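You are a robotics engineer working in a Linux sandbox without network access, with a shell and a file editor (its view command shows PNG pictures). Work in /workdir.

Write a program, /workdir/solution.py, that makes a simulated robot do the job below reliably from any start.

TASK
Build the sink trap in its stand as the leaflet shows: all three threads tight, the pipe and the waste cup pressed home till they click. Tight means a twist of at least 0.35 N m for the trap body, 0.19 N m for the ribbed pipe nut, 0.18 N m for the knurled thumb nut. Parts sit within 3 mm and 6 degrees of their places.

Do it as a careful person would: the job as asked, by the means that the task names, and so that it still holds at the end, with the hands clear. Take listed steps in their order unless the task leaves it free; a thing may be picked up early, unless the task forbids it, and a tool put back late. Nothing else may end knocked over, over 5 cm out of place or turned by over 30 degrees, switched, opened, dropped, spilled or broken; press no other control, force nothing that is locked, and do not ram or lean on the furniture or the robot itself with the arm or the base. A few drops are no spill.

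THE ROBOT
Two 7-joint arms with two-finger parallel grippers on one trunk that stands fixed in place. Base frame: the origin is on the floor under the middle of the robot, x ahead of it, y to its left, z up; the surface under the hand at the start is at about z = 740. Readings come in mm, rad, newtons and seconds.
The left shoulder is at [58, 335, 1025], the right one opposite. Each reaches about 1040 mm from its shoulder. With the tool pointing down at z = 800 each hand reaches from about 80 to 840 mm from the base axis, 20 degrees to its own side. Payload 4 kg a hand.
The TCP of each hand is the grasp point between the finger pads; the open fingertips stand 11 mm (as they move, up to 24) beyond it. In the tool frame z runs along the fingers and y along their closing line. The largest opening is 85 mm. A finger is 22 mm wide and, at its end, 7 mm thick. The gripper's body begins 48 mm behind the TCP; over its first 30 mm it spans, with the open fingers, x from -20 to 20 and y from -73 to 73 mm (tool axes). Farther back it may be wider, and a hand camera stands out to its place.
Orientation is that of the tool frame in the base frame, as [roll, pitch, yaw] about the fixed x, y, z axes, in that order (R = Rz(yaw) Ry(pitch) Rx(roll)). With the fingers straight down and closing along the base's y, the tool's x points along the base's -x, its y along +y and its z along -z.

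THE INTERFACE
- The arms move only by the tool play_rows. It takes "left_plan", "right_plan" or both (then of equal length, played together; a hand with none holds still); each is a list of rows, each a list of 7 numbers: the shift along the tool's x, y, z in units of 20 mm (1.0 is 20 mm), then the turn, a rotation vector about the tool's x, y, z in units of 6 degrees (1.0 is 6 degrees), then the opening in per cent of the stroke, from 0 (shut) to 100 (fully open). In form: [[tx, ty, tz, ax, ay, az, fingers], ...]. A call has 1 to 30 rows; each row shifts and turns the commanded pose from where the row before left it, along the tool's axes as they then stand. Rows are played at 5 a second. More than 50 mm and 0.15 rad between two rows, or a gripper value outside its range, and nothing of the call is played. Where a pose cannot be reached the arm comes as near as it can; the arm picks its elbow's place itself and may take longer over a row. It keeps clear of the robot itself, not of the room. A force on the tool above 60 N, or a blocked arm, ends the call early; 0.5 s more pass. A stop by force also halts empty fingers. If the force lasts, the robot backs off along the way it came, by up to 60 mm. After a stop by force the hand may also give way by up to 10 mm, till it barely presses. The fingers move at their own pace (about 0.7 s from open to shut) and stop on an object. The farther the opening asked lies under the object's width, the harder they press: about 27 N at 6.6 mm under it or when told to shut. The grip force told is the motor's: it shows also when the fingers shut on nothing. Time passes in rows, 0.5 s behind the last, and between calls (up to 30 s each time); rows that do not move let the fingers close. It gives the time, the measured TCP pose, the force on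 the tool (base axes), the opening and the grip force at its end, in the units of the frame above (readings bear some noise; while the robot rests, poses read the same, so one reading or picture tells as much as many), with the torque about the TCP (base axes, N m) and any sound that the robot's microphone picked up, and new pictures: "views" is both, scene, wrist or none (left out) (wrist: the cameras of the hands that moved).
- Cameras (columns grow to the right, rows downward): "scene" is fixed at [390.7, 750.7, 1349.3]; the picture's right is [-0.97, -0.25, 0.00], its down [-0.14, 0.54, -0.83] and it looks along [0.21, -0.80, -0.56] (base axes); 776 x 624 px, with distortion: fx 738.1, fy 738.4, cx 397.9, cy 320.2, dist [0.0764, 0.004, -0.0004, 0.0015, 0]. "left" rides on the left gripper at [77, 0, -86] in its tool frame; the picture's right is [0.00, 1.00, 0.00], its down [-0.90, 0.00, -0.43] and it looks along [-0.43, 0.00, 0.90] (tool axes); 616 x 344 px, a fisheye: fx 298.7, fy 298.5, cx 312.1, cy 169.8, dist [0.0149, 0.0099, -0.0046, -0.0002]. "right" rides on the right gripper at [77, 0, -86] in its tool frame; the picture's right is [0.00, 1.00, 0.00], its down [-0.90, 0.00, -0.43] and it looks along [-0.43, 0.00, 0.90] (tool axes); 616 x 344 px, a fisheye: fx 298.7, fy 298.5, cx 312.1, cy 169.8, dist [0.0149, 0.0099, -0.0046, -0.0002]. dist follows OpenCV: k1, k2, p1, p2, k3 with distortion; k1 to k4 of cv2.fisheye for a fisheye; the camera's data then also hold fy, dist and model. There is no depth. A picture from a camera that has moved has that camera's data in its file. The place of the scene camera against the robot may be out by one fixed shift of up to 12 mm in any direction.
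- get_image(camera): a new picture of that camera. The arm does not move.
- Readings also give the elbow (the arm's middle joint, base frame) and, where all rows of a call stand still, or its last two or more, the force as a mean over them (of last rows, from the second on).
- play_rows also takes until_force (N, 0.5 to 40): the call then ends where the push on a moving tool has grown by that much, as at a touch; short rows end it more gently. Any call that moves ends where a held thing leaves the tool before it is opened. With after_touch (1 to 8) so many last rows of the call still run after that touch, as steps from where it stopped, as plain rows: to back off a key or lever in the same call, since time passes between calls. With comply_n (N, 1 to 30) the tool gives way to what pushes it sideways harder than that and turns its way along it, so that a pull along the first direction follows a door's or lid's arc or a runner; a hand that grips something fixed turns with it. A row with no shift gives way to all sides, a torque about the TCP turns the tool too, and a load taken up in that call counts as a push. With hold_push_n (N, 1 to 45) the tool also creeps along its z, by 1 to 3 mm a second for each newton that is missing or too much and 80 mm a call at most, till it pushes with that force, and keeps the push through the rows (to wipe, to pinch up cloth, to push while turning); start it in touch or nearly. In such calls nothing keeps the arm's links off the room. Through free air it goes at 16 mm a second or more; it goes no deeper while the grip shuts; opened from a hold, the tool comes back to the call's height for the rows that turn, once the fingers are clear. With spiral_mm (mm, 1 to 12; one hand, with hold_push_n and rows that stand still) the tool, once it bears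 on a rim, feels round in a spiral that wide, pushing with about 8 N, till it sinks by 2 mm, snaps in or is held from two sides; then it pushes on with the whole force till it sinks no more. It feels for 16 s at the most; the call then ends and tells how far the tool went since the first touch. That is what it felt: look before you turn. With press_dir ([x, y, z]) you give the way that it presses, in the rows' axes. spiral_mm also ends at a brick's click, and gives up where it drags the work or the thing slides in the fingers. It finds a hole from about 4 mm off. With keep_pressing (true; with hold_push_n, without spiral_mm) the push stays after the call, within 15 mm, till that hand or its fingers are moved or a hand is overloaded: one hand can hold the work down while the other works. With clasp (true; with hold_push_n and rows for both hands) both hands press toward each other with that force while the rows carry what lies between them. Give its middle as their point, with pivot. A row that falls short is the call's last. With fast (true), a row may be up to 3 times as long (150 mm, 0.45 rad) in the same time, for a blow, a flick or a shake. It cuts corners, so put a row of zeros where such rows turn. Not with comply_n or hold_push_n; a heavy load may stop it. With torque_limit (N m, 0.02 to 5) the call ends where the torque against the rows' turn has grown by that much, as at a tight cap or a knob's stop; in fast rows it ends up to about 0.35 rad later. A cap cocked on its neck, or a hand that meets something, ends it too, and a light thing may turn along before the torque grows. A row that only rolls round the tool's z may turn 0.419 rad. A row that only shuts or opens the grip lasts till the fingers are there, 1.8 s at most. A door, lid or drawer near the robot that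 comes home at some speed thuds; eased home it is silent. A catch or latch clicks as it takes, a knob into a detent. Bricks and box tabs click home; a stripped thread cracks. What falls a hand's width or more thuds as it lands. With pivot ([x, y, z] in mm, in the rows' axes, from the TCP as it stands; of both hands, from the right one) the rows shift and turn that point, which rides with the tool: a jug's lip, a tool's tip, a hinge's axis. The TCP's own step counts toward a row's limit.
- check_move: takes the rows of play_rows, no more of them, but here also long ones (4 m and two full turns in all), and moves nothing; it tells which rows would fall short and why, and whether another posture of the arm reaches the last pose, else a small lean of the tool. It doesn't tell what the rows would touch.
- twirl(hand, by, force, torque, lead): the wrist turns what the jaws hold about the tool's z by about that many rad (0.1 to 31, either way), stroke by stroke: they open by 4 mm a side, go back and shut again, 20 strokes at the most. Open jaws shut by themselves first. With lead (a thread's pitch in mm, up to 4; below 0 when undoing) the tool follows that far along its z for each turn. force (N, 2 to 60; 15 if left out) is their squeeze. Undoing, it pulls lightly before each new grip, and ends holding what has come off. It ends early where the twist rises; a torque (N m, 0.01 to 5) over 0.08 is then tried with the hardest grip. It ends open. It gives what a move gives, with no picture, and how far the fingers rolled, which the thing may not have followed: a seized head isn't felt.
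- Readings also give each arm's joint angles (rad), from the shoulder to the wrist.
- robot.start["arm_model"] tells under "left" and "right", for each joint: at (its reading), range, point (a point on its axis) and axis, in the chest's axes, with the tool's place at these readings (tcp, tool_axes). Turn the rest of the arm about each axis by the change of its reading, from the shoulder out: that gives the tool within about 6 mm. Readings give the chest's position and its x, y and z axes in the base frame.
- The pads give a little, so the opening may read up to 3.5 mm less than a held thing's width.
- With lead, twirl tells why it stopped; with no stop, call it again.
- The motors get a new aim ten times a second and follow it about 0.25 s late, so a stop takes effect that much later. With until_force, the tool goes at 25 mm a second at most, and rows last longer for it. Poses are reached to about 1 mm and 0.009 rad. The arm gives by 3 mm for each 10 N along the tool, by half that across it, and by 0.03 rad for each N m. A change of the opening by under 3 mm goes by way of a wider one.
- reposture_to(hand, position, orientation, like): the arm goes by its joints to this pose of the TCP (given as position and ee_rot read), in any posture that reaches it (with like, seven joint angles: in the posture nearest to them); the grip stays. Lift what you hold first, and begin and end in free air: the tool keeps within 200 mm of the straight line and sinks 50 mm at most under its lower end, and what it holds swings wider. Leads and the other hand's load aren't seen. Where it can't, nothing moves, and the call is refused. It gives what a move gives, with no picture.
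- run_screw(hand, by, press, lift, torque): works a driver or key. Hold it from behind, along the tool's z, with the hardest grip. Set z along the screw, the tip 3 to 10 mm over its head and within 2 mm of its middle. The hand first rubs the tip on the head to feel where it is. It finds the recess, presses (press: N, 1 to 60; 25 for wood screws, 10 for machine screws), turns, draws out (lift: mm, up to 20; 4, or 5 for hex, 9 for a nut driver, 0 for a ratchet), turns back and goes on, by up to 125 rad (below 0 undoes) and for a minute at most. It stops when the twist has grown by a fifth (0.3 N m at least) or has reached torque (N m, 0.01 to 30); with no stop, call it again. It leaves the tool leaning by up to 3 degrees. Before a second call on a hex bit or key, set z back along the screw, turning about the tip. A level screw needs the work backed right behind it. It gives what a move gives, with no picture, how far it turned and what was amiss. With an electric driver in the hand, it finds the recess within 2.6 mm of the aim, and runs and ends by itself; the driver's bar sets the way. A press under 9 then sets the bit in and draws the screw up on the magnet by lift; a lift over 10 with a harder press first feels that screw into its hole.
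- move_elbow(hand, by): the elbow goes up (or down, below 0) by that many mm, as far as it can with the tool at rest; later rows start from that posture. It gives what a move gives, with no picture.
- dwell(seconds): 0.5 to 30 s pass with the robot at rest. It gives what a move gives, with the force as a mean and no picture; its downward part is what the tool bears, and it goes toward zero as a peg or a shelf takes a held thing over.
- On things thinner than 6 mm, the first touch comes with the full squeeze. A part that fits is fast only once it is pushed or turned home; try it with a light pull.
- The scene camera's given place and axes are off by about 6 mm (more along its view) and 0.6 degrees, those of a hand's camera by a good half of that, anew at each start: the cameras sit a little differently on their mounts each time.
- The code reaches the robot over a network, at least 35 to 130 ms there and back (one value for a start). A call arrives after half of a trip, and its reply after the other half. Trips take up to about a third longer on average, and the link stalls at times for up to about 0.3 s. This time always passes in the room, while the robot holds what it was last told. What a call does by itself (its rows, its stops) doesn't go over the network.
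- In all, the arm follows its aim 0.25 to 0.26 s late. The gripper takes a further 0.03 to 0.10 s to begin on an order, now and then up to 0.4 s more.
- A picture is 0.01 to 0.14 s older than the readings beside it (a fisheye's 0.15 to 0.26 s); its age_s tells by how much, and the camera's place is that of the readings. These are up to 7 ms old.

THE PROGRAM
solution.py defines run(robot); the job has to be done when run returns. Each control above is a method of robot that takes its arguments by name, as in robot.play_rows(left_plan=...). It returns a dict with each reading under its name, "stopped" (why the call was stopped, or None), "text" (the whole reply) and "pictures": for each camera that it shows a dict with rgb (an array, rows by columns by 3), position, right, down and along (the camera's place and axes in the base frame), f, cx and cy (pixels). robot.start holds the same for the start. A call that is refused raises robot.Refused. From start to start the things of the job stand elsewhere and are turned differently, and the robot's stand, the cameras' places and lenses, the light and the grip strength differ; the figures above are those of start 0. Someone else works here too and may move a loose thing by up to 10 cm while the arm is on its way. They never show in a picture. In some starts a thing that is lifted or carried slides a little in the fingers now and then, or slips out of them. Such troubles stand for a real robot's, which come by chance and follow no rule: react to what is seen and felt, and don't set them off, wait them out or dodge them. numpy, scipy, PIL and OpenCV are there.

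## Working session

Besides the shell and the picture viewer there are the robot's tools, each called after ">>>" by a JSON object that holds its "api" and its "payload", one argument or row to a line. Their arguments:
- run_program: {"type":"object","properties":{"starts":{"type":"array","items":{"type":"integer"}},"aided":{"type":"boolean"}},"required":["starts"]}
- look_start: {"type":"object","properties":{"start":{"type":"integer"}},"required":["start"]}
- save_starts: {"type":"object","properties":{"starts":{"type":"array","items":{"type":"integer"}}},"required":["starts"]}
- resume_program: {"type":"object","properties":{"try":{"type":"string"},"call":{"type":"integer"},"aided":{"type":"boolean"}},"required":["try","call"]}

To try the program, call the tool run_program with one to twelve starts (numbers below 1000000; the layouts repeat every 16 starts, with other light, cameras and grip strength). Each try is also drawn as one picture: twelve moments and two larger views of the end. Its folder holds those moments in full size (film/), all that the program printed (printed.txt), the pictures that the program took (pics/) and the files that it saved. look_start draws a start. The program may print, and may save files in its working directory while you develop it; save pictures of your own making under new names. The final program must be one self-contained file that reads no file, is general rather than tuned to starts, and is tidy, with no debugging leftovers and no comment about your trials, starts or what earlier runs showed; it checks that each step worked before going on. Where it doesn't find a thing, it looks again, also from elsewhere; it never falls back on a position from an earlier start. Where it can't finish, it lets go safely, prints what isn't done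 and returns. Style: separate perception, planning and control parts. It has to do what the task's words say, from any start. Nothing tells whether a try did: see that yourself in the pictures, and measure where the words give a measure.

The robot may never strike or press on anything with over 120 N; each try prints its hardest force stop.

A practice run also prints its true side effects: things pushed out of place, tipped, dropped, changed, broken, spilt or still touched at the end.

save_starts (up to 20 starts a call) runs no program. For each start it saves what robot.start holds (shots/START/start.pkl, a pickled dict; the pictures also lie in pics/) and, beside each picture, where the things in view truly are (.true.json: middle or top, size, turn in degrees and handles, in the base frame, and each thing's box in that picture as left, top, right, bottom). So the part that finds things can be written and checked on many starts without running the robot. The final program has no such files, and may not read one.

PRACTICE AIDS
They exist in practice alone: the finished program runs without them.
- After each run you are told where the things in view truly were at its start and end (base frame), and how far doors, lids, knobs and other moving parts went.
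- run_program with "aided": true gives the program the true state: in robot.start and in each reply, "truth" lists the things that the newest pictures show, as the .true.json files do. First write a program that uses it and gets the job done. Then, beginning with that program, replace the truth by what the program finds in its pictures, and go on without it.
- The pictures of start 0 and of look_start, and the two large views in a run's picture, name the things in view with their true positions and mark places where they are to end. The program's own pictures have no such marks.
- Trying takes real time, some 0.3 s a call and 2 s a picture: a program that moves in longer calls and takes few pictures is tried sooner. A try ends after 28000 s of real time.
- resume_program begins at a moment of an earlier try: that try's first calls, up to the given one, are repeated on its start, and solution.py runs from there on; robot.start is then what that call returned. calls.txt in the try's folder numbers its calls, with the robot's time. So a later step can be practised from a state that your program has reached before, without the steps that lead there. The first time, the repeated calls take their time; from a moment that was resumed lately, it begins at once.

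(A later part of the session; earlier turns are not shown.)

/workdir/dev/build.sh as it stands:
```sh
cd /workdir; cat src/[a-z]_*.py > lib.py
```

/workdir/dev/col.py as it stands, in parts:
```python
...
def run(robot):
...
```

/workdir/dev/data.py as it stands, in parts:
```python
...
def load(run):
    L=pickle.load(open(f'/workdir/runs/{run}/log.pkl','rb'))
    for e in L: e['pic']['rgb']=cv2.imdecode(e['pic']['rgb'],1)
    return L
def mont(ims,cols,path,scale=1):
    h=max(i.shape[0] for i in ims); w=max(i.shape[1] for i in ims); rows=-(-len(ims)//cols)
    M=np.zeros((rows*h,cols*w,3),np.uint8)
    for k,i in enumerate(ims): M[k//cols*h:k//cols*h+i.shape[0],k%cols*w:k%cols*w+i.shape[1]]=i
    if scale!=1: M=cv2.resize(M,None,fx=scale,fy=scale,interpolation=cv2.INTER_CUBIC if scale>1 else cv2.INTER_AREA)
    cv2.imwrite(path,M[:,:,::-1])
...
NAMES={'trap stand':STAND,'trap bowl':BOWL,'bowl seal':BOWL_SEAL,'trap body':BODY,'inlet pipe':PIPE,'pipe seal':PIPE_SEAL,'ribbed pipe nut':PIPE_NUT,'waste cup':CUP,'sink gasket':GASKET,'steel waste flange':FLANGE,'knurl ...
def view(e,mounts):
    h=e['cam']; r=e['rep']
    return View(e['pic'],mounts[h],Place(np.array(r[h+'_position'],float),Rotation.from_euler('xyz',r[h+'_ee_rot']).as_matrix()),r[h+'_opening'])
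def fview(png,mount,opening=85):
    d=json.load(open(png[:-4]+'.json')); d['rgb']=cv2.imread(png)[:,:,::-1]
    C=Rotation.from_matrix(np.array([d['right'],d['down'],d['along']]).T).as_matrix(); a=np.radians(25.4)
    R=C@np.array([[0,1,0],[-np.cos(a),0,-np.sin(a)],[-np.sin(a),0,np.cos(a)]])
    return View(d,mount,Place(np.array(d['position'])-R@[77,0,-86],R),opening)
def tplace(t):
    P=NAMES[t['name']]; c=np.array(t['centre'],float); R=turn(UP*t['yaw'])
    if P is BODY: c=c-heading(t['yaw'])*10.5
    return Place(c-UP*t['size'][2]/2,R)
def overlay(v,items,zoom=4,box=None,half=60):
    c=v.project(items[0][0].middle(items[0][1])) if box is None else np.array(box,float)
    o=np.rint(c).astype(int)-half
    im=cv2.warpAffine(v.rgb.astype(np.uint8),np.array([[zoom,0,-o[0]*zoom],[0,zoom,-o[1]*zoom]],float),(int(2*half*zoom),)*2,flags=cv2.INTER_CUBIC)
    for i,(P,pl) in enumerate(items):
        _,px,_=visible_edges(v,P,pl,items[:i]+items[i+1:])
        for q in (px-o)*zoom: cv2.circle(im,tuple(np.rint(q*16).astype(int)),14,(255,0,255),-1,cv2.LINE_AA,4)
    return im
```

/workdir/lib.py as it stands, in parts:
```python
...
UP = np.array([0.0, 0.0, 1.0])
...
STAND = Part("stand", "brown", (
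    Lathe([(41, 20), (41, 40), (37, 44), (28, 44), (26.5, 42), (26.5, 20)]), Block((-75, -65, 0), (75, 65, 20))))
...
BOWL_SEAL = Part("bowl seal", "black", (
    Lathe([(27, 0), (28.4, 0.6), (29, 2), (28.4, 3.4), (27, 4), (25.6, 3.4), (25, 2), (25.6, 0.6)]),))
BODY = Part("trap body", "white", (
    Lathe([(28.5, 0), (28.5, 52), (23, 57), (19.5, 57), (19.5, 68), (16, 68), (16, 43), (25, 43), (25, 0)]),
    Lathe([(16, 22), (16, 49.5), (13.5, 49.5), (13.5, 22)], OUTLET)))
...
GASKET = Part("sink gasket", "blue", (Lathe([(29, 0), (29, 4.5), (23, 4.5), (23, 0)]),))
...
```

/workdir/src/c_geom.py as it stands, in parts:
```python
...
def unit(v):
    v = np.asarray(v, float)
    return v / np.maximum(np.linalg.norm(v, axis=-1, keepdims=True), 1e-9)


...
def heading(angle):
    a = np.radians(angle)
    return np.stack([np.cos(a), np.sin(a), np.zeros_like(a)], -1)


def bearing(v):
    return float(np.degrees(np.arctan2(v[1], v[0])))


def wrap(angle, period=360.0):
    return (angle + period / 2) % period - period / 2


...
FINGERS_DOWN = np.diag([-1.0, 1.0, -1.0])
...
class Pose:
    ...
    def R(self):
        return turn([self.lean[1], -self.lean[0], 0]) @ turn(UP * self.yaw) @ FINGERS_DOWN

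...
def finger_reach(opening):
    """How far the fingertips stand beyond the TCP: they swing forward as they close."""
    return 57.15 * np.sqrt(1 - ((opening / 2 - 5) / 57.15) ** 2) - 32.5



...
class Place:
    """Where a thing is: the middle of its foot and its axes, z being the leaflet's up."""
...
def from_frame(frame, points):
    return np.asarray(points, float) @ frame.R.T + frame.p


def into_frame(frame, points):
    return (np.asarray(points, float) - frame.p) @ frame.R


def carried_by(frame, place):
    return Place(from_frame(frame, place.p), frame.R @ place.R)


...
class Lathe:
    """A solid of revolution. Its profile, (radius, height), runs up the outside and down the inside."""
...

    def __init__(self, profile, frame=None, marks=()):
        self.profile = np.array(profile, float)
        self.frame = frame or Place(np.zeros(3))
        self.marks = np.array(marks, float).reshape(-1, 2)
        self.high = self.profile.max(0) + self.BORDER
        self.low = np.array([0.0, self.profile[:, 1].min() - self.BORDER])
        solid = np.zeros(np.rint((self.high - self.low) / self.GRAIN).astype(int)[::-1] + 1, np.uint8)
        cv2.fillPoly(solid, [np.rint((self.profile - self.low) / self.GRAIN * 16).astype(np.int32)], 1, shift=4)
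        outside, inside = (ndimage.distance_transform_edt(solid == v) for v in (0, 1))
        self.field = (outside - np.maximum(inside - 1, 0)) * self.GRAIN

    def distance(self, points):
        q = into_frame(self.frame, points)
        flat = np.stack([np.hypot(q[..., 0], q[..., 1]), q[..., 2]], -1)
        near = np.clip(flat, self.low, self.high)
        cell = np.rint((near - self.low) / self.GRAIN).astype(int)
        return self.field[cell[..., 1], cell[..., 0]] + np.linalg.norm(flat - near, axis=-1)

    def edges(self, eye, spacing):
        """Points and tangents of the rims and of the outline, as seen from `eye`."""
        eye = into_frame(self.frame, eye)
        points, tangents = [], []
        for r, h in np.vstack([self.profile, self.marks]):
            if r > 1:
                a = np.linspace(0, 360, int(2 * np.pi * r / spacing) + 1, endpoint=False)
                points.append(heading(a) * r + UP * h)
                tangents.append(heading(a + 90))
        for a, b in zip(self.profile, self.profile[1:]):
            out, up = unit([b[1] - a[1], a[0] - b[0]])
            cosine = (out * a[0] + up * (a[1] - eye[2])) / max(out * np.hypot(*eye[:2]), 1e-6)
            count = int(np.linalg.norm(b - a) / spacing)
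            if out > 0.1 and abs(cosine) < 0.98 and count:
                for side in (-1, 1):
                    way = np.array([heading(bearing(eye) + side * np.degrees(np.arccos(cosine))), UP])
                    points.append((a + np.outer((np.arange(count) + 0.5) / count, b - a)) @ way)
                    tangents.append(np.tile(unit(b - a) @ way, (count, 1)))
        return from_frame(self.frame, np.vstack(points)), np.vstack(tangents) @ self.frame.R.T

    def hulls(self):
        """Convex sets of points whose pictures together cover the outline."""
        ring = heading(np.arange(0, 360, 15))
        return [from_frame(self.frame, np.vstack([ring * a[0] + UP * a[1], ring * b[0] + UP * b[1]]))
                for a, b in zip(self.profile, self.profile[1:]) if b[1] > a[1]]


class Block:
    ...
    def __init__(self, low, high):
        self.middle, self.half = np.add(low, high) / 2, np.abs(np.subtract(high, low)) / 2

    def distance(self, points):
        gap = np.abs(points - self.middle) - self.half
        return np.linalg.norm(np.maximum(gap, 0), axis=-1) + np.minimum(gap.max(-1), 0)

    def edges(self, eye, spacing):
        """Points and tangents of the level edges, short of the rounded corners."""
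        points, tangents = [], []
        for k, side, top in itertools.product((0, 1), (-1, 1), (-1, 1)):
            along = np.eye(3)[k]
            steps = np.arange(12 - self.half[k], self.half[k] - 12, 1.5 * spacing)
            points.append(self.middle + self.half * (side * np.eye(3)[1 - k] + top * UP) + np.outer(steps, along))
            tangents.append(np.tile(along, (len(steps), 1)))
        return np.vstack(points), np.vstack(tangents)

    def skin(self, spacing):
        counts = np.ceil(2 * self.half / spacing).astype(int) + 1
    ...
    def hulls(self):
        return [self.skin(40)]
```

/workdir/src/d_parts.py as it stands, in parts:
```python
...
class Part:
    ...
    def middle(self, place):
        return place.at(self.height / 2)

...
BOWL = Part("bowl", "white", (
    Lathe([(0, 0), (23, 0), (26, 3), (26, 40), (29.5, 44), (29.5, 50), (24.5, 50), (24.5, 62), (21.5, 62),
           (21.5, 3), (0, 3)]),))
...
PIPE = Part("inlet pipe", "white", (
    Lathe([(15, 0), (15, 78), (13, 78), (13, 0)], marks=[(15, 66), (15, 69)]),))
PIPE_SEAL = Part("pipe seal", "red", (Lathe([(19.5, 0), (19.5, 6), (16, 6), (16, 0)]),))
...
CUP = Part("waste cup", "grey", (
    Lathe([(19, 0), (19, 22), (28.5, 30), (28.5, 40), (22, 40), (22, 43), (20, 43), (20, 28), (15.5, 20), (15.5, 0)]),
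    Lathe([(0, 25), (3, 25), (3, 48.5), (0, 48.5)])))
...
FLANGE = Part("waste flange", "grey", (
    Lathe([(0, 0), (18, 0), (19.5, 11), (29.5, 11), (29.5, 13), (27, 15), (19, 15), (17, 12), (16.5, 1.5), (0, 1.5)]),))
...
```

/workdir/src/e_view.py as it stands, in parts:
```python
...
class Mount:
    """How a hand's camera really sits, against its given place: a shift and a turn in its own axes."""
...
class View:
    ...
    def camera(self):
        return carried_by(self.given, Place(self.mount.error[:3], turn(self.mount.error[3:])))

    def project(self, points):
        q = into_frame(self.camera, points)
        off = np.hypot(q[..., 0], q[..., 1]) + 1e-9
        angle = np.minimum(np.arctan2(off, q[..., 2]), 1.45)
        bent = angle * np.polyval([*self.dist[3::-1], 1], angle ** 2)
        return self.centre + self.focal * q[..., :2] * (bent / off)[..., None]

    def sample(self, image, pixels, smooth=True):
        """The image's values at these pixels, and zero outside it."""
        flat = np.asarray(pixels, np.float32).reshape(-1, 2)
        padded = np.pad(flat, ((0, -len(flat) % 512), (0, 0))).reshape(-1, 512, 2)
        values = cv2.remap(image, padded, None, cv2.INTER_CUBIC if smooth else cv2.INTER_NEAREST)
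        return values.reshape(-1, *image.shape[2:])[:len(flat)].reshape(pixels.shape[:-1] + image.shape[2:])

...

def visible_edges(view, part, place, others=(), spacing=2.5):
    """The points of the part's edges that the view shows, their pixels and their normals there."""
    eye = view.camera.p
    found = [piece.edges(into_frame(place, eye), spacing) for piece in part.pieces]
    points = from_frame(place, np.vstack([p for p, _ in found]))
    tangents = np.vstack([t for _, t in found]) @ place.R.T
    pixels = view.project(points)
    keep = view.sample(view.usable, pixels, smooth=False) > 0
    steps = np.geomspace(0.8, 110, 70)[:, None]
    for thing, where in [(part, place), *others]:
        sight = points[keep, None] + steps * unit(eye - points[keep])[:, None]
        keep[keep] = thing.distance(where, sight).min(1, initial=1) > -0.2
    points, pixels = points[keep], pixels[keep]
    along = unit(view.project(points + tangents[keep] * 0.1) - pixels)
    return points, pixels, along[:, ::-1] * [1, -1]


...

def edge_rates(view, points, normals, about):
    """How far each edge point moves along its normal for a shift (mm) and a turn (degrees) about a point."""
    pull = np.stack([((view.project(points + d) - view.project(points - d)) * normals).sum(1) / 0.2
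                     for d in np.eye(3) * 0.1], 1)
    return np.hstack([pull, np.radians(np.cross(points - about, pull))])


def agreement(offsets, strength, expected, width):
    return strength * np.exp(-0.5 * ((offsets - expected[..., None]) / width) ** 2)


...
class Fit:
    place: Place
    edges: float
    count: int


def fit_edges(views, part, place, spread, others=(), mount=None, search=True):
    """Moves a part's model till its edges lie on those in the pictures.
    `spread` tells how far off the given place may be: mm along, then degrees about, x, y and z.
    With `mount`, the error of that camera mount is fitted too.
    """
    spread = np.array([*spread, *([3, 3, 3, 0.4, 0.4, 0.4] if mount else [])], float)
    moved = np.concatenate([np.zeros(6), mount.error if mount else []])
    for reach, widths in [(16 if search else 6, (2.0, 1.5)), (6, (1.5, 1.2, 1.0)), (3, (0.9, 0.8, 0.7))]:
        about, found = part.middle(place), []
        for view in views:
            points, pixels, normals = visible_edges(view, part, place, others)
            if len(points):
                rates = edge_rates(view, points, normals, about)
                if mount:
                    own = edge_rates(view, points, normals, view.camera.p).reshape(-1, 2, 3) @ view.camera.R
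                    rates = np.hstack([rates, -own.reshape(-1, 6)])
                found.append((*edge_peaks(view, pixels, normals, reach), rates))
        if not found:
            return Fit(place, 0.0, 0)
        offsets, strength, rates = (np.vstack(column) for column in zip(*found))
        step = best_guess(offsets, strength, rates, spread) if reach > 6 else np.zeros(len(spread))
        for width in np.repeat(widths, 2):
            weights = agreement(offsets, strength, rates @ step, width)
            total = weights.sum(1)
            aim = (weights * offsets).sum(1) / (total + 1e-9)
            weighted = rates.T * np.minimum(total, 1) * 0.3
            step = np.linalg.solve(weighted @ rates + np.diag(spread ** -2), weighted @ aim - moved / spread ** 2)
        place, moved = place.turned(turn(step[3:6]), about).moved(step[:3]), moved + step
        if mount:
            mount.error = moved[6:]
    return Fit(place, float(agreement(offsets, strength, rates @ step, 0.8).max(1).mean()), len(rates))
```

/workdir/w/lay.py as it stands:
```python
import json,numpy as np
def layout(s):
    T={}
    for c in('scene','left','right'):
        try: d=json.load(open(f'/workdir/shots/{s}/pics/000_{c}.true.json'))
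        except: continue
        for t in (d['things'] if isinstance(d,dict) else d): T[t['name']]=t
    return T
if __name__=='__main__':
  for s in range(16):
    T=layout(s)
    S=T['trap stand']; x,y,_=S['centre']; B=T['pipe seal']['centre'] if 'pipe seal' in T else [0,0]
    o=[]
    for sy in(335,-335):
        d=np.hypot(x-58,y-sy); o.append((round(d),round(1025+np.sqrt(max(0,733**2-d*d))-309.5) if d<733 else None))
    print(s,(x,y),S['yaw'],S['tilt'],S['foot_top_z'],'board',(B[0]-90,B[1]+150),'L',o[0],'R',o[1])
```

View /workdir/w/a.png

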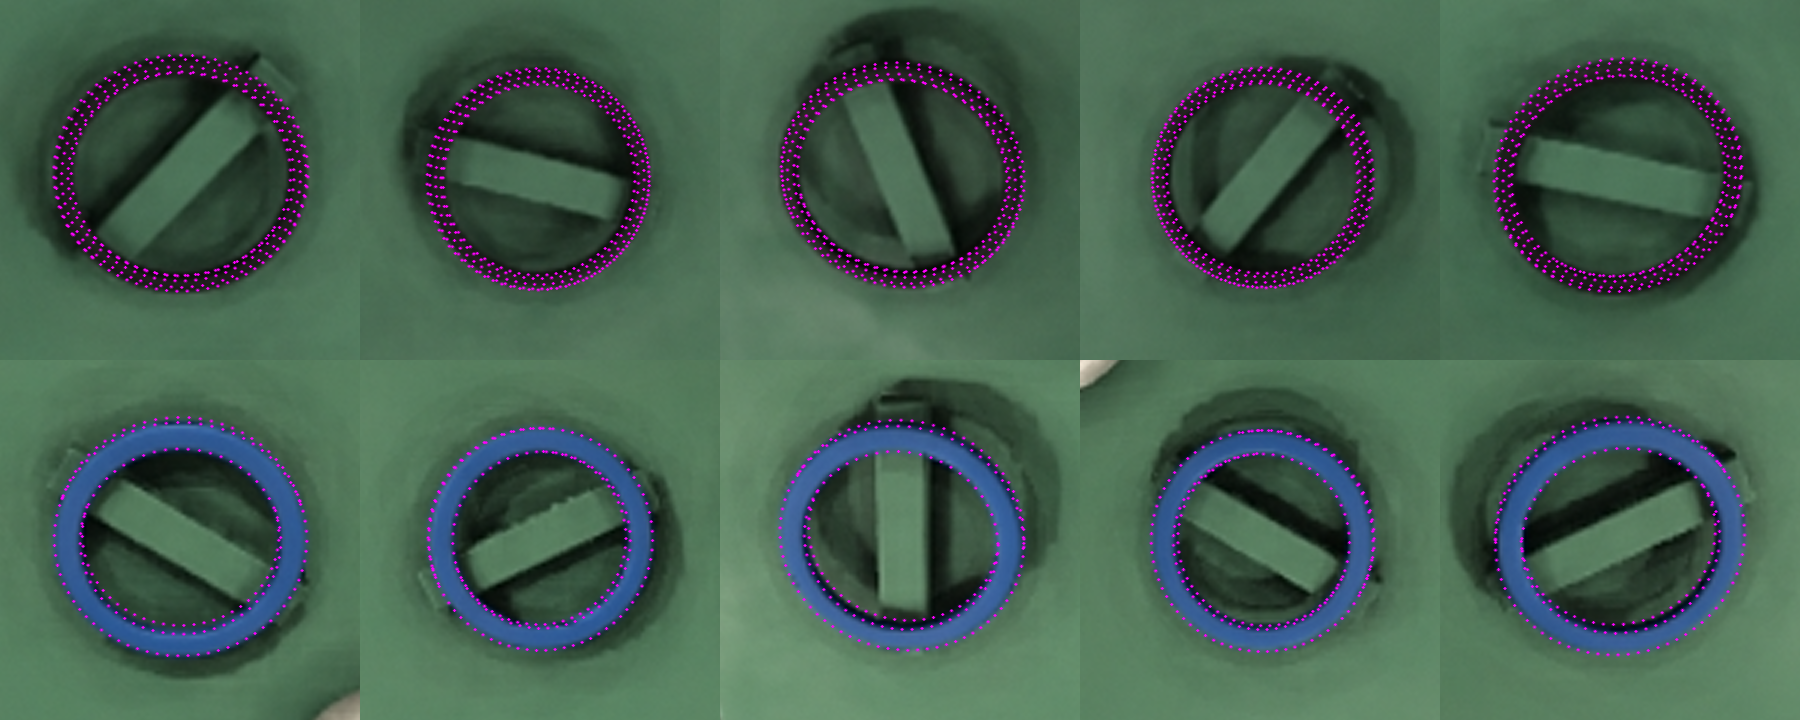

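```bash
cd /workdir; python - <<'E'
s=open('src/c_geom.py').read()
old=s[s.index("        for r, h in np.vstack([self.profile, self.marks]):"):s.index("        for a, b in zip(self.profile, self.profile[1:]):\n            out, up")]
new='''        faces = unit(np.roll(self.profile, -1, 0) - self.profile)[:, ::-1] * [1, -1]
        corners = [*zip(self.profile, np.roll(faces, 1, 0), faces), *((mark, *np.eye(2)) for mark in self.marks)]
        for (r, h), below, above in corners:
            a = np.linspace(0, 360, int(2 * np.pi * r / spacing), endpoint=False)
            sight = np.stack([heading(a) @ eye - r, np.full(len(a), eye[2] - h)], 1)
            a = a[((sight @ below) * (sight @ above) < 0) | (below @ above < 0.4)]
            points.append(heading(a) * r + UP * h)
            tangents.append(heading(a + 90))
'''
s=s.replace(old,new); open('src/c_geom.py','w').write(s)
E
cat > w/sets.py <<'E'
import sys; sys.path.insert(0,'dev')
from data import *
def calibrated(run):
    L=load(run); M={'left':Mount(),'right':Mount()}
    for h,n in(('left','bowl seal'),('right','sink gasket')):
        E=[e for e in L if e['cam']==h and e['tag'] and e['tag'].startswith('cal')]
        V=[view(e,M) for e in E]; P=NAMES[n]; pl=tplace(E[-1]['truth'][n]); pl=Place(np.array([*pl.p[:2],754.]))
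        for i in range(2): pl=fit_edges(V,P,pl,[3,3,.3,.3,.3,.01],mount=M[h]).place
    return L,M
E
cat > w/t2.py <<'E'
from sets import *
ims=[]
for run in('031_start0','031_start2','031_start3'):
    L,M=calibrated(run)
    for e in L:
        if e['tag'] and e['tag'].startswith('hover'):
            n=e['tag'][6:]; t=e['truth'][n]; P=NAMES[n]
            if t['tilt']>2 or P in(BOWL_SEAL,GASKET): continue
            v=view(e,M); pl=tplace(t); f=fit_edges([v],P,pl,[2,2,.2,.1,.1,3 if P in(BODY,STAND) else .01])
            print(run,e['cam'],n,f.place.p-pl.p,round(wrap(f.place.yaw-pl.yaw),1),round(f.edges,2),f.count)
            hf=110 if P is STAND else 70 if P is BODY else 60
            ims.append((n,overlay(v,[(P,f.place)],190/hf,half=hf)))
ims.sort(key=lambda a:a[0]); seen={}
out=[]
for n,i in ims:
    seen[n]=seen.get(n,0)+1
    if seen[n]<=2: out.append(i)
mont(out,5,'w/a.png')
E
sh dev/build.sh; python w/t2.py
```

```text
031_start0 left knurled thumb nut [1.77 0.12 0.01] -0.0 0.84 35
031_start0 left trap bowl [ 1.43  1.71 -0.03] -0.0 0.54 282
031_start0 left trap body [1.8  0.18 0.04] -0.2 0.64 330
031_start0 right steel waste flange [ 0.83 -0.09  0.  ] 0.0 0.79 119
031_start0 right ribbed pipe nut [0.92 0.75 0.06] -0.0 0.78 158
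031_start0 right pipe seal [ 1.12 -0.06  0.02] -0.0 0.67 138
031_start0 right trap stand [ 1.7   0.07 -0.09] -0.1 0.54 310
031_start0 right trap stand [1.08 1.09 0.05] 0.0 0.56 339
031_start0 right trap stand [ 1.57  0.36 -0.07] 0.1 0.6 346
031_start2 left inlet pipe [ 3.56 -0.64 -0.  ] -0.0 0.68 182
031_start2 left trap body [ 1.09 -0.79 -0.03] -0.1 0.68 310
031_start2 right waste cup [ 2.04 -0.21 -0.01] -0.0 0.69 287
031_start2 right steel waste flange [ 1.35 -0.44  0.05] 0.0 0.79 121
031_start2 right knurled thumb nut [ 1.75 -0.35  0.01] 0.0 0.8 43
031_start2 right ribbed pipe nut [ 1.55 -0.84  0.05] 0.0 0.77 158
031_start2 right pipe seal [ 1.47 -0.89  0.02] -0.0 0.7 139
031_start2 right trap stand [ 1.22 -0.33  0.01] 0.0 0.52 340
031_start2 right trap stand [ 1.97 -0.36 -0.06] 0.1 0.6 346
031_start3 left trap bowl [ 1.48 -2.01 -0.04] 0.0 0.51 283
031_start3 left ribbed pipe nut [ 0.23 -1.08  0.05] -0.0 0.74 159
031_start3 left inlet pipe [ 1.09 -0.1   0.05] -0.0 0.56 182
031_start3 left trap body [ 0.45 -1.25  0.05] -0.3 0.62 332
031_start3 right waste cup [ 0.32 -0.82  0.07] -0.0 0.69 294
031_start3 right knurled thumb nut [ 0.66 -1.21 -0.  ] -0.0 0.58 53
031_start3 right pipe seal [ 0.3  -0.71  0.02] -0.0 0.65 138
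031_start3 right trap stand [ 0.35 -0.93  0.17] -0.3 0.57 310
031_start3 right steel waste flange [ 0.32 -1.26  0.  ] 0.0 0.64 118
031_start3 right trap stand [ 0.18 -0.95 -0.02] -0.1 0.56 340
031_start3 right trap stand [ 0.74 -1.48 -0.  ] -0.1 0.57 345
```

View /workdir/w/a.png

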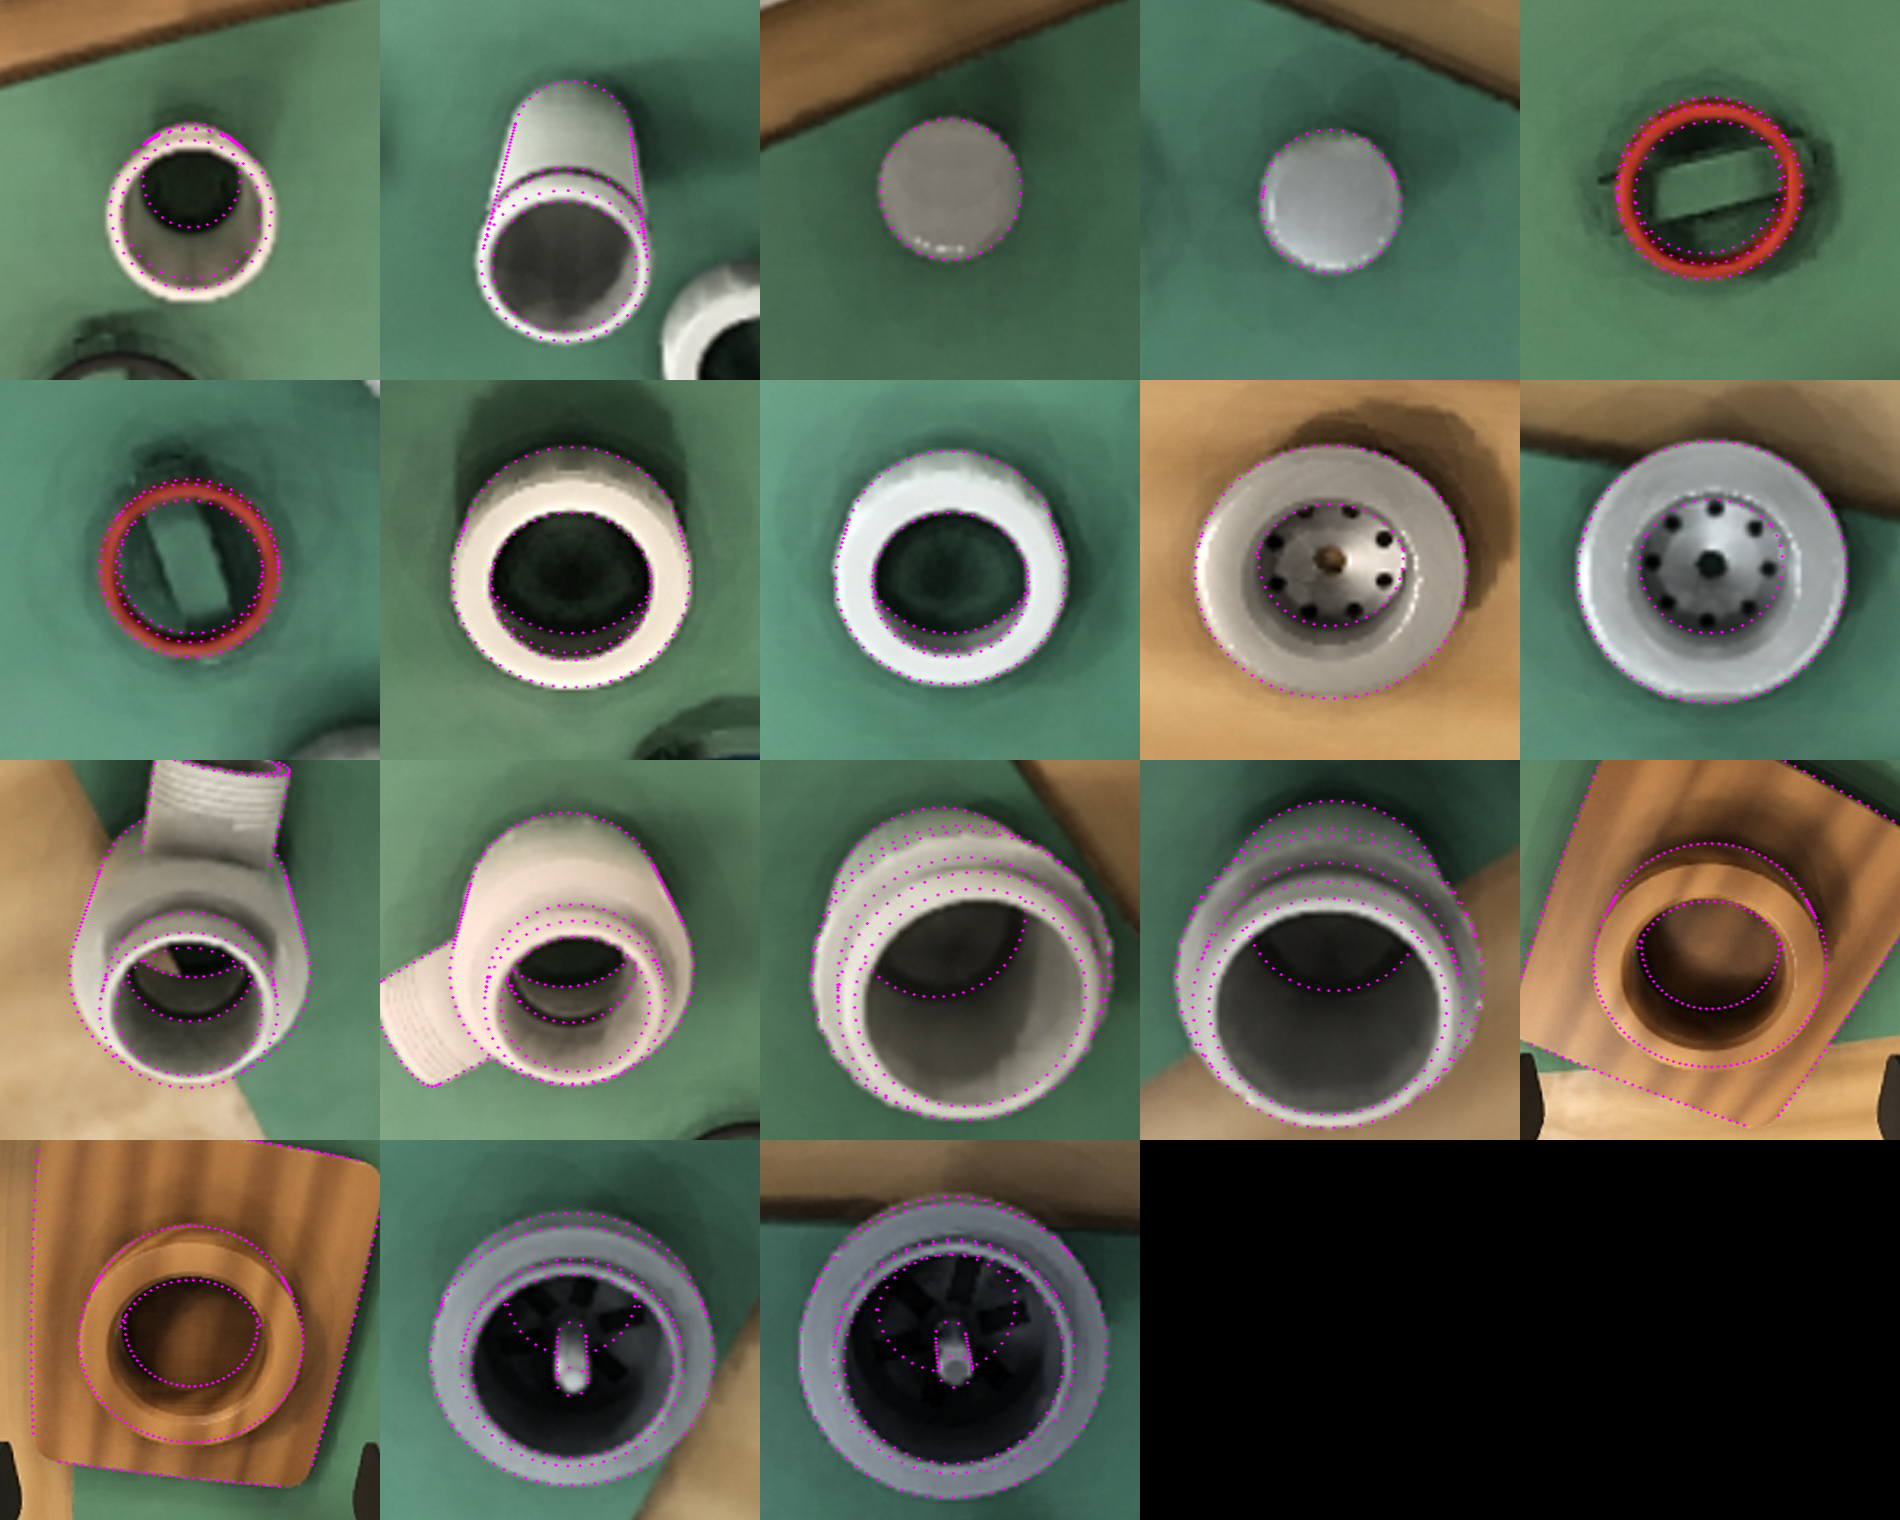

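```bash
cd /workdir; python - <<'E'
s=open('src/c_geom.py').read()
a=s.index("    def edges(self, eye, spacing):\n        \"\"\"Points and tangents of the rims"); b=s.index("    def hulls(self):\n        \"\"\"Convex")
s=s[:a]+'''    def edges(self, eye, spacing):
        """The rims and the outline as seen from `eye`: points, steps along them, and the way out of the solid."""
        eye, found = into_frame(self.frame, eye), []
        sides = np.roll(self.profile, -1, 0) - self.profile
        faces = unit(sides)[:, ::-1] * [1, -1]
        for (r, h), below, above in zip(self.profile, np.roll(faces, 1, 0), faces):
            a = np.linspace(0, 360, int(2 * np.pi * r / spacing), endpoint=False)
            sight = np.stack([heading(a) @ eye - r, np.full(len(a), eye[2] - h)], 1)
            outline = (sight @ below) * (sight @ above) < 0
            out = (heading(a) * (below + above)[0] + UP * (below + above)[1]) * outline[:, None]
            rim = np.stack([heading(a) * r + UP * h, heading(a + 90), out], 1)
            found.append(rim[outline | (below @ above < 0.4)])
        for (r, h), inward in zip(self.band, (UP, -UP)):
            a = np.linspace(0, 360, int(2 * np.pi * r / spacing), endpoint=False)
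            found.append(np.stack([heading(a) * r + UP * h, heading(a + 90), np.tile(inward, (len(a), 1))], 1))
        for start, side, (out, up) in zip(self.profile, sides, faces):
            cosine = (out * start[0] + up * (start[1] - eye[2])) / max(out * np.hypot(*eye[:2]), 1e-6)
            if out > 0.1 and abs(cosine) < 0.98:
                count = int(np.linalg.norm(side) / spacing)
                line = np.array([[start + side * (k + 0.5) / count, unit(side), (out, up)] for k in range(count)])
                for a in bearing(eye) + np.degrees(np.arccos(cosine)) * np.array([-1, 1]):
                    found.append(line.reshape(-1, 3, 2) @ np.array([heading(a), UP]))
        points, along, out = np.vstack(found).swapaxes(0, 1)
        return from_frame(self.frame, points), along @ self.frame.R.T * spacing, out @ self.frame.R.T

'''+s[b:]
s=s.replace("def __init__(self, profile, frame=None, marks=()):","def __init__(self, profile, frame=None, band=()):").replace("        self.marks = np.array(marks, float).reshape(-1, 2)\n","        self.band = band\n")
s=s.replace('''        """Points and tangents of the level edges, short of the rounded corners."""''','''        """The level edges, short of the rounded corners.\"\"\"''').replace("        return np.vstack(points), np.vstack(tangents)\n\n    def skin","        return np.vstack(points), np.vstack(tangents) * spacing, np.vstack(tangents) * 0\n\n    def skin")
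open('src/c_geom.py','w').write(s)
s=open('src/d_parts.py').read()
s=s.replace("marks=[(15, 66), (15, 69)]","band=[(15, 66), (15, 69)]"); open('src/d_parts.py','w').write(s)
s=open('src/e_view.py').read()
a=s.index("def visible_edges"); b=s.index("def edge_rates")
s=s[:a]+'''STANDS_OUT_BY = {"white": (0, 0, 1), "black": (0, -1, 0), "red": (1, -1, 0), "blue": (0, -1, 1)}


@dataclass
class Edges:
    """Points on a model's edges, as a view shows them. Where `sided`, the normal points off the part."""
    points: np.ndarray
    pixels: np.ndarray
    normals: np.ndarray
    sided: np.ndarray
    weights: np.ndarray


def visible_edges(view, part, place, others=(), spacing=2.5):
    eye = view.camera.p
    found = [piece.edges(into_frame(place, eye), spacing) for piece in part.pieces]
    points, along, out = (np.vstack(column) @ place.R.T for column in zip(*found))
    points = points + place.p
    keep = view.sample(view.usable, view.project(points), smooth=False) > 0
    steps = np.geomspace(0.8, 110, 70)[:, None]
    for thing, where in [(part, place), *others]:
        sight = points[keep, None] + steps * unit(eye - points[keep])[:, None]
        keep[keep] = thing.distance(where, sight).min(1, initial=1) > -0.2
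    points, pixels = points[keep], view.project(points[keep])
    along = (view.project(points + along[keep] / 10) - pixels) * 10
    normals = unit(along)[:, ::-1] * [1, -1]
    outward = ((view.project(points + out[keep] / 10) - pixels) * normals).sum(1)
    return Edges(points, pixels, normals * np.where(outward < 0, -1, 1)[:, None], outward != 0,
                 np.minimum(np.linalg.norm(along, axis=1) / 3, 1))


def edge_peaks(view, edges, colour, reach):
    """Along each normal: the offsets (pixels) at which the picture has edges, and their strength, 0 to 1."""
    offsets = np.arange(-reach - 1.5, reach + 2, 0.5)
    line = edges.pixels[:, None] + offsets[:, None] * edges.normals[:, None]
    aside = edges.normals[:, None, ::-1] * [1.2, -1.2]
    shades = np.sqrt(np.maximum(sum(view.sample(view.rgb, line + k * aside) for k in (-1, 0, 1)) / 3, 0) + 25)
    change = shades[:, 2:] - shades[:, :-2]
    slope = np.linalg.norm(change, axis=-1)
    before, here, after = slope[:, :-2], slope[:, 1:-1], slope[:, 2:]
    shift = np.clip((after - before) / np.maximum(4 * here - 2 * before - 2 * after, 1e-6), -0.5, 0.5)
    strength = np.where((here > before) & (here >= after), here ** 2 / (here ** 2 + 0.5 ** 2), 0)
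    wrong_way = edges.sided[:, None] & (change[:, 1:-1] @ STANDS_OUT_BY.get(colour, (0, 0, 0)) > 0)
    return offsets[2:-2] + shift / 2, strength * np.where(wrong_way, 0.25, 1) * edges.weights[:, None]


'''+s[b:]
s=s.replace('''def edge_rates(view, points, normals, about):''','''def edge_rates(view, edges, about):''').replace('''    pull = np.stack([((view.project(points + d) - view.project(points - d)) * normals).sum(1) / 0.2
                     for d in np.eye(3) * 0.1], 1)
    return np.hstack([pull, np.radians(np.cross(points - about, pull))])''','''    pull = np.stack([((view.project(edges.points + d) - edges.pixels) * edges.normals).sum(1) / 0.05
                     for d in np.eye(3) * 0.05], 1)
    return np.hstack([pull, np.radians(np.cross(edges.points - about, pull))])''')
s=s.replace('''            points, pixels, normals = visible_edges(view, part, place, others)
            if len(points):
                rates = edge_rates(view, points, normals, about)''','''            edges = visible_edges(view, part, place, others)
            if len(edges.points):
                rates = edge_rates(view, edges, about)''').replace("edge_rates(view, points, normals, view.camera.p)","edge_rates(view, edges, view.camera.p)").replace("(*edge_peaks(view, pixels, normals, reach), rates)","(*edge_peaks(view, edges, part.colour, reach), rates, edges.weights)").replace("offsets, strength, rates = (np.vstack(column)","offsets, strength, rates, length = (np.concatenate(column)").replace("float(agreement(offsets, strength, rates @ step, 0.8).max(1).mean()), len(rates))","agreement(offsets, strength, rates @ step, 0.8).max(1).sum() / length.sum(), length.sum())").replace("    count: int\n","    length: float\n")
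open('src/e_view.py','w').write(s)
s=open('dev/data.py').read()
s=s.replace("_,px,_=visible_edges(v,P,pl,items[:i]+items[i+1:])","px=visible_edges(v,P,pl,items[:i]+items[i+1:]).pixels"); open('dev/data.py','w').write(s)
E
cat > dev/shape.py <<'E'
from data import *
def refine(P,obs,prof,fixed=(),its=5,sig=1.0,band=None):
    """obs: list of [views,place,spread,others]; prof: initial profile of piece 0. fixed: (index,coord)."""
    prof=np.array(prof,float); p0=prof.copy(); n=len(prof); band=None if band is None else np.array(band,float)
    for it in range(its):
        Q=Part(P.name,P.colour,(Lathe(prof,band=() if band is None else band),*P.pieces[1:]))
        m=2*n+2; H=np.zeros((m,m)); g=np.zeros(m); sc=[]
        for o in obs:
            f=fit_edges(o[0],Q,o[1],o[2],o[3],search=True); sc.append(f.edges); o[4:]=[f.place]
            A=[];B=[];y=[];W=[]
            for v in o[0]:
                E=visible_edges(v,Q,f.place,o[3]); 
                if not len(E.points): continue
                off,st=edge_peaks(v,E,Q.colour,5); R=edge_rates(v,E,Q.middle(f.place))
                w=agreement(off,st,np.zeros(len(off)),[2,1.6,1.3,1.1,1,1,1,1][it]); tot=w.sum(1); aim=(w*off).sum(1)/(tot+1e-9)
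                q=into_frame(f.place,E.points); rh=np.c_[np.hypot(q[:,0],q[:,1]),q[:,2]]; rad=unit(q*[1,1,0])@f.place.R.T
                pr=np.c_[(R[:,:3]*rad).sum(1),R[:,:3]@f.place.axis]; J=np.zeros((len(q),m))
                a=prof; d=np.roll(prof,-1,0)-prof; t=np.clip(((rh[:,None]-a)*d).sum(-1)/(d*d).sum(-1),0,1); ds=np.linalg.norm(a+t[...,None]*d-rh[:,None],axis=-1); k=ds.argmin(1)
                for i in range(len(q)):
                    if band is not None and abs(band[:,1]-rh[i,1]).min()<1e-3: J[i,2*n+abs(band[:,1]-rh[i,1]).argmin()]=pr[i,1]
                    elif ds[i,k[i]]<.02:
                        J[i,2*k[i]:2*k[i]+2]+=pr[i]*(1-t[i,k[i]]); k2=(k[i]+1)%n; J[i,2*k2:2*k2+2]+=pr[i]*t[i,k[i]]
                A.append(J);B.append(R);y.append(aim);W.append(np.minimum(tot,1)*.3)
            if not A: continue
            A,B,y,W=map(np.concatenate,(A,B,y,W)); sp=np.array(o[2],float)
            mv=np.r_[Q.middle(f.place)-Q.middle(o[1]),np.degrees(Rotation.from_matrix(f.place.R@o[1].R.T).as_rotvec())]
            C=np.linalg.inv(B.T*W@B+np.diag(sp**-2)); X=A.T*W@B
            H+=A.T*W@A-X@C@X.T; g+=A.T*W@y-X@C@(B.T*W@y-mv/sp**2)
        pri=np.full(m,sig**-2.)
        for i,c in fixed: pri[2*i+c]=1e6
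        for i in range(n):
            if p0[i,0]==0: pri[2*i]=1e6
            if p0[i,1] in(0,p0[:,1].max()): pri[2*i+1]=1e6
            j=(i+1)%n
            for c in(0,1):
                if p0[i,c]==p0[j,c]:
                    e=np.zeros(m); e[2*i+c]=1; e[2*j+c]=-1; H+=np.outer(e,e)*1e5
        dx=np.linalg.solve(H+np.diag(pri),g-pri*np.r_[(prof-p0).ravel(),0,0])
        prof=prof+dx[:2*n].reshape(-1,2); prof[p0[:,0]==0,0]=0
        if band is not None: band[:,1]+=dx[-2:]
        print(P.name,it,round(np.mean(sc),3),round(min(sc),2))
    print([tuple(float(x) for x in r) for r in prof.round(1)],band)
    return Q
E
cat > w/t3.py <<'E'
from sets import *
from shape import refine
from lay import layout
obs={P:[] for P in NAMES.values()}
for run in('031_start0','031_start2','031_start3','031_start6'):
    L,M=calibrated(run)
    for n,P in NAMES.items():
        t=[e for e in L if e['tag']=='survey3'][-1]['truth'].get(n)
        if not t or t['tilt']>2: continue
        pl=tplace(t); V=[]
        for e in L:
            if e['tag']=='pre': break
            if e['cam']=='scene' or not e['tag'].startswith(('cal','hover')) or (run[-1]=='6' and e['cam']=='left'): continue
            v=view(e,M); px=v.project(P.middle(pl))
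            if np.linalg.norm(v.camera.p-pl.p)<330 and 60<px[0]<556 and 30<px[1]<260: V.append(v)
        if V: obs[P].append([V,pl,[2,2,.2,.1,.1,3 if P in(BODY,STAND) else .01],()])
T=layout(5); U=[3,3,3,.4,.4,.4]
for f,n in {'3/021':'waste cup','3/036':'ribbed pipe nut','3/041':'steel waste flange','3/046':'knurled thumb nut','3/056':'trap bowl','3/067':'inlet pipe','3/071':'trap body','4/031':'steel waste flange','4/036':'knurled thumb nut','4/041':'ribbed pipe nut','4/045':'waste cup','4/050':'sink gasket','4/055':'trap body'}.items():
    import glob; g=glob.glob(f'runs/00{f[0]}_start5/pics/{f[2:]}_*.png')[0]
    if T[n]['tilt']<3: obs[NAMES[n]].append([[fview(g,Mount())],tplace(T[n]),U,()])
tw=lambda z:Place(np.array([526.3,18.3,z]))
F=lambda f,op=85:fview('runs/0%s_start11/pics/%s.png'%tuple(f.split('/')),Mount(),op)
def held(v,z): return carried_by(v.tool,Place(np.array([0,0,z]),FINGERS_DOWN))
for f,op in(('19/295_right',85),('19/285_right',34),('25/373_right',85)): obs[PIPE].append([[F(f,op)],tw(865.5),[3,3,3,1,1,.1],[(BODY,tw(821))]])
for f,op in(('26/411_right',85),('26/393_right',56)):
    v=F(f,op); obs[CUP].append([[v],tw(927) if op>80 else held(v,27+finger_reach(56)),[3,3,3,1.5,1.5,.1],()])
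for f,op in(('29/476_left',85),('29/482_left',56)):
    obs[CUP].append([[F(f,op)],tw(927),[3,3,3,1,1,.1],[(FLANGE,tw(960)),(GASKET,tw(967))]]); obs[FLANGE].append([[F(f,op)],tw(960),[3,3,3,1,1,.1],[(CUP,tw(927)),(GASKET,tw(967))]])
obs[BOWL].append([[F('12/077_left')],tw(767),U,[(STAND,tw(747)),(BOWL_SEAL,tw(817))]]); obs[BOWL].append([[F('12/102_left')],tw(767),U,[(STAND,tw(747)),(BOWL_SEAL,tw(817)),(BODY,tw(827))]])
obs[STAND]=[]
ims=[]
init={STAND:[(41,20),(41,42.5),(39.5,44),(28,44),(27,20)],PIPE_SEAL:[(19.5,0),(19.5,6),(16,6),(16,0)],GASKET:[(29,0),(29,3.5),(28,4.5),(24,4.5),(23,3.5),(23,0)]}
for P in [eval(a) for a in sys.argv[1:]]:
    Q=refine(P,obs[P],init.get(P,P.pieces[0].profile),band=[(15,68),(15,70)] if P is PIPE else None,sig=1.5)
    for o in obs[P][-4:]:
        v=o[0][-1]; hf=int(max(P.radius*1.3,P.height*.62)*300/np.linalg.norm(v.camera.p-P.middle(o[4])))+8
        ims.append(overlay(v,[(Q,o[4]),*o[3]],155/hf,half=hf))
mont(ims,6,'w/a.png')
E
sh dev/build.sh; time python w/t3.py BOWL BODY PIPE PIPE_NUT CUP FLANGE THUMB_NUT GASKET PIPE_SEAL BOWL_SEAL | grep -v ' [123] 0\.'
```

```text
bowl 0 0.488 0.42
bowl 4 0.628 0.56
[(0.0, 0.0), (23.0, 0.0), (27.2, 3.6), (27.2, 40.3), (29.7, 46.2), (29.7, 50.1), (23.7, 50.1), (23.7, 62.0), (20.4, 62.0), (20.4, 5.0), (0.0, 5.0)] None
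trap body 0 0.592 0.54
trap body 4 0.648 0.62
[(28.6, 0.0), (28.6, 50.3), (24.2, 56.2), (19.1, 56.2), (19.1, 68.0), (16.8, 68.0), (16.8, 43.0), (25.0, 43.0), (25.0, -0.0)] None
inlet pipe 0 0.531 0.45
inlet pipe 4 0.653 0.42
[(15.9, 0.0), (15.9, 78.0), (13.4, 78.0), (13.4, 0.0)] [[15.   67.88]
 [15.   70.36]]
pipe nut 0 0.719 0.69
pipe nut 4 0.616 0.59
[(24.5, 0.0), (24.5, 18.3), (23.7, 19.3), (16.3, 19.3), (16.3, 19.2), (21.3, 19.2), (21.3, -0.0)] None
waste cup 0 0.579 0.47
waste cup 4 0.614 0.51
[(19.4, 0.0), (19.4, 21.9), (28.6, 28.4), (28.6, 40.3), (21.8, 40.3), (21.8, 43.0), (19.9, 43.0), (19.9, 28.0), (15.7, 20.0), (15.7, -0.0)] None
waste flange 0 0.657 0.45
waste flange 4 0.761 0.57
[(0.0, 0.0), (17.0, 0.0), (19.5, 12.7), (29.6, 12.7), (29.6, 13.6), (27.7, 15.0), (18.5, 15.0), (16.4, 12.5), (17.3, 1.8), (0.0, 1.8)] None
thumb nut 0 0.672 0.62
thumb nut 4 0.705 0.6
[(0.0, -0.0), (9.4, 0.0), (9.4, 4.3), (6.2, 7.0), (6.2, 14.0), (14.3, 19.5), (14.3, 29.2), (13.1, 31.0), (0.0, 31.0)] None
sink gasket 0 0.716 0.71
sink gasket 4 0.741 0.63
[(28.6, 0.0), (28.6, 4.7), (28.3, 4.5), (23.0, 4.5), (23.4, 2.3), (23.4, 0.0)] None
pipe seal 0 0.676 0.67
pipe seal 4 0.763 0.74
[(19.4, 0.0), (19.4, 6.0), (16.6, 6.0), (16.6, 0.0)] None
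bowl seal 0 0.649 0.63
bowl seal 4 0.768 0.74
[(27.0, -0.0), (28.3, 0.7), (28.8, 1.3), (28.8, 3.3), (27.0, 4.0), (25.1, 3.8), (24.4, 2.2), (24.6, 1.2)] None
real	0m55.519s
user	1m24.290s
sys	0m3.995s
```

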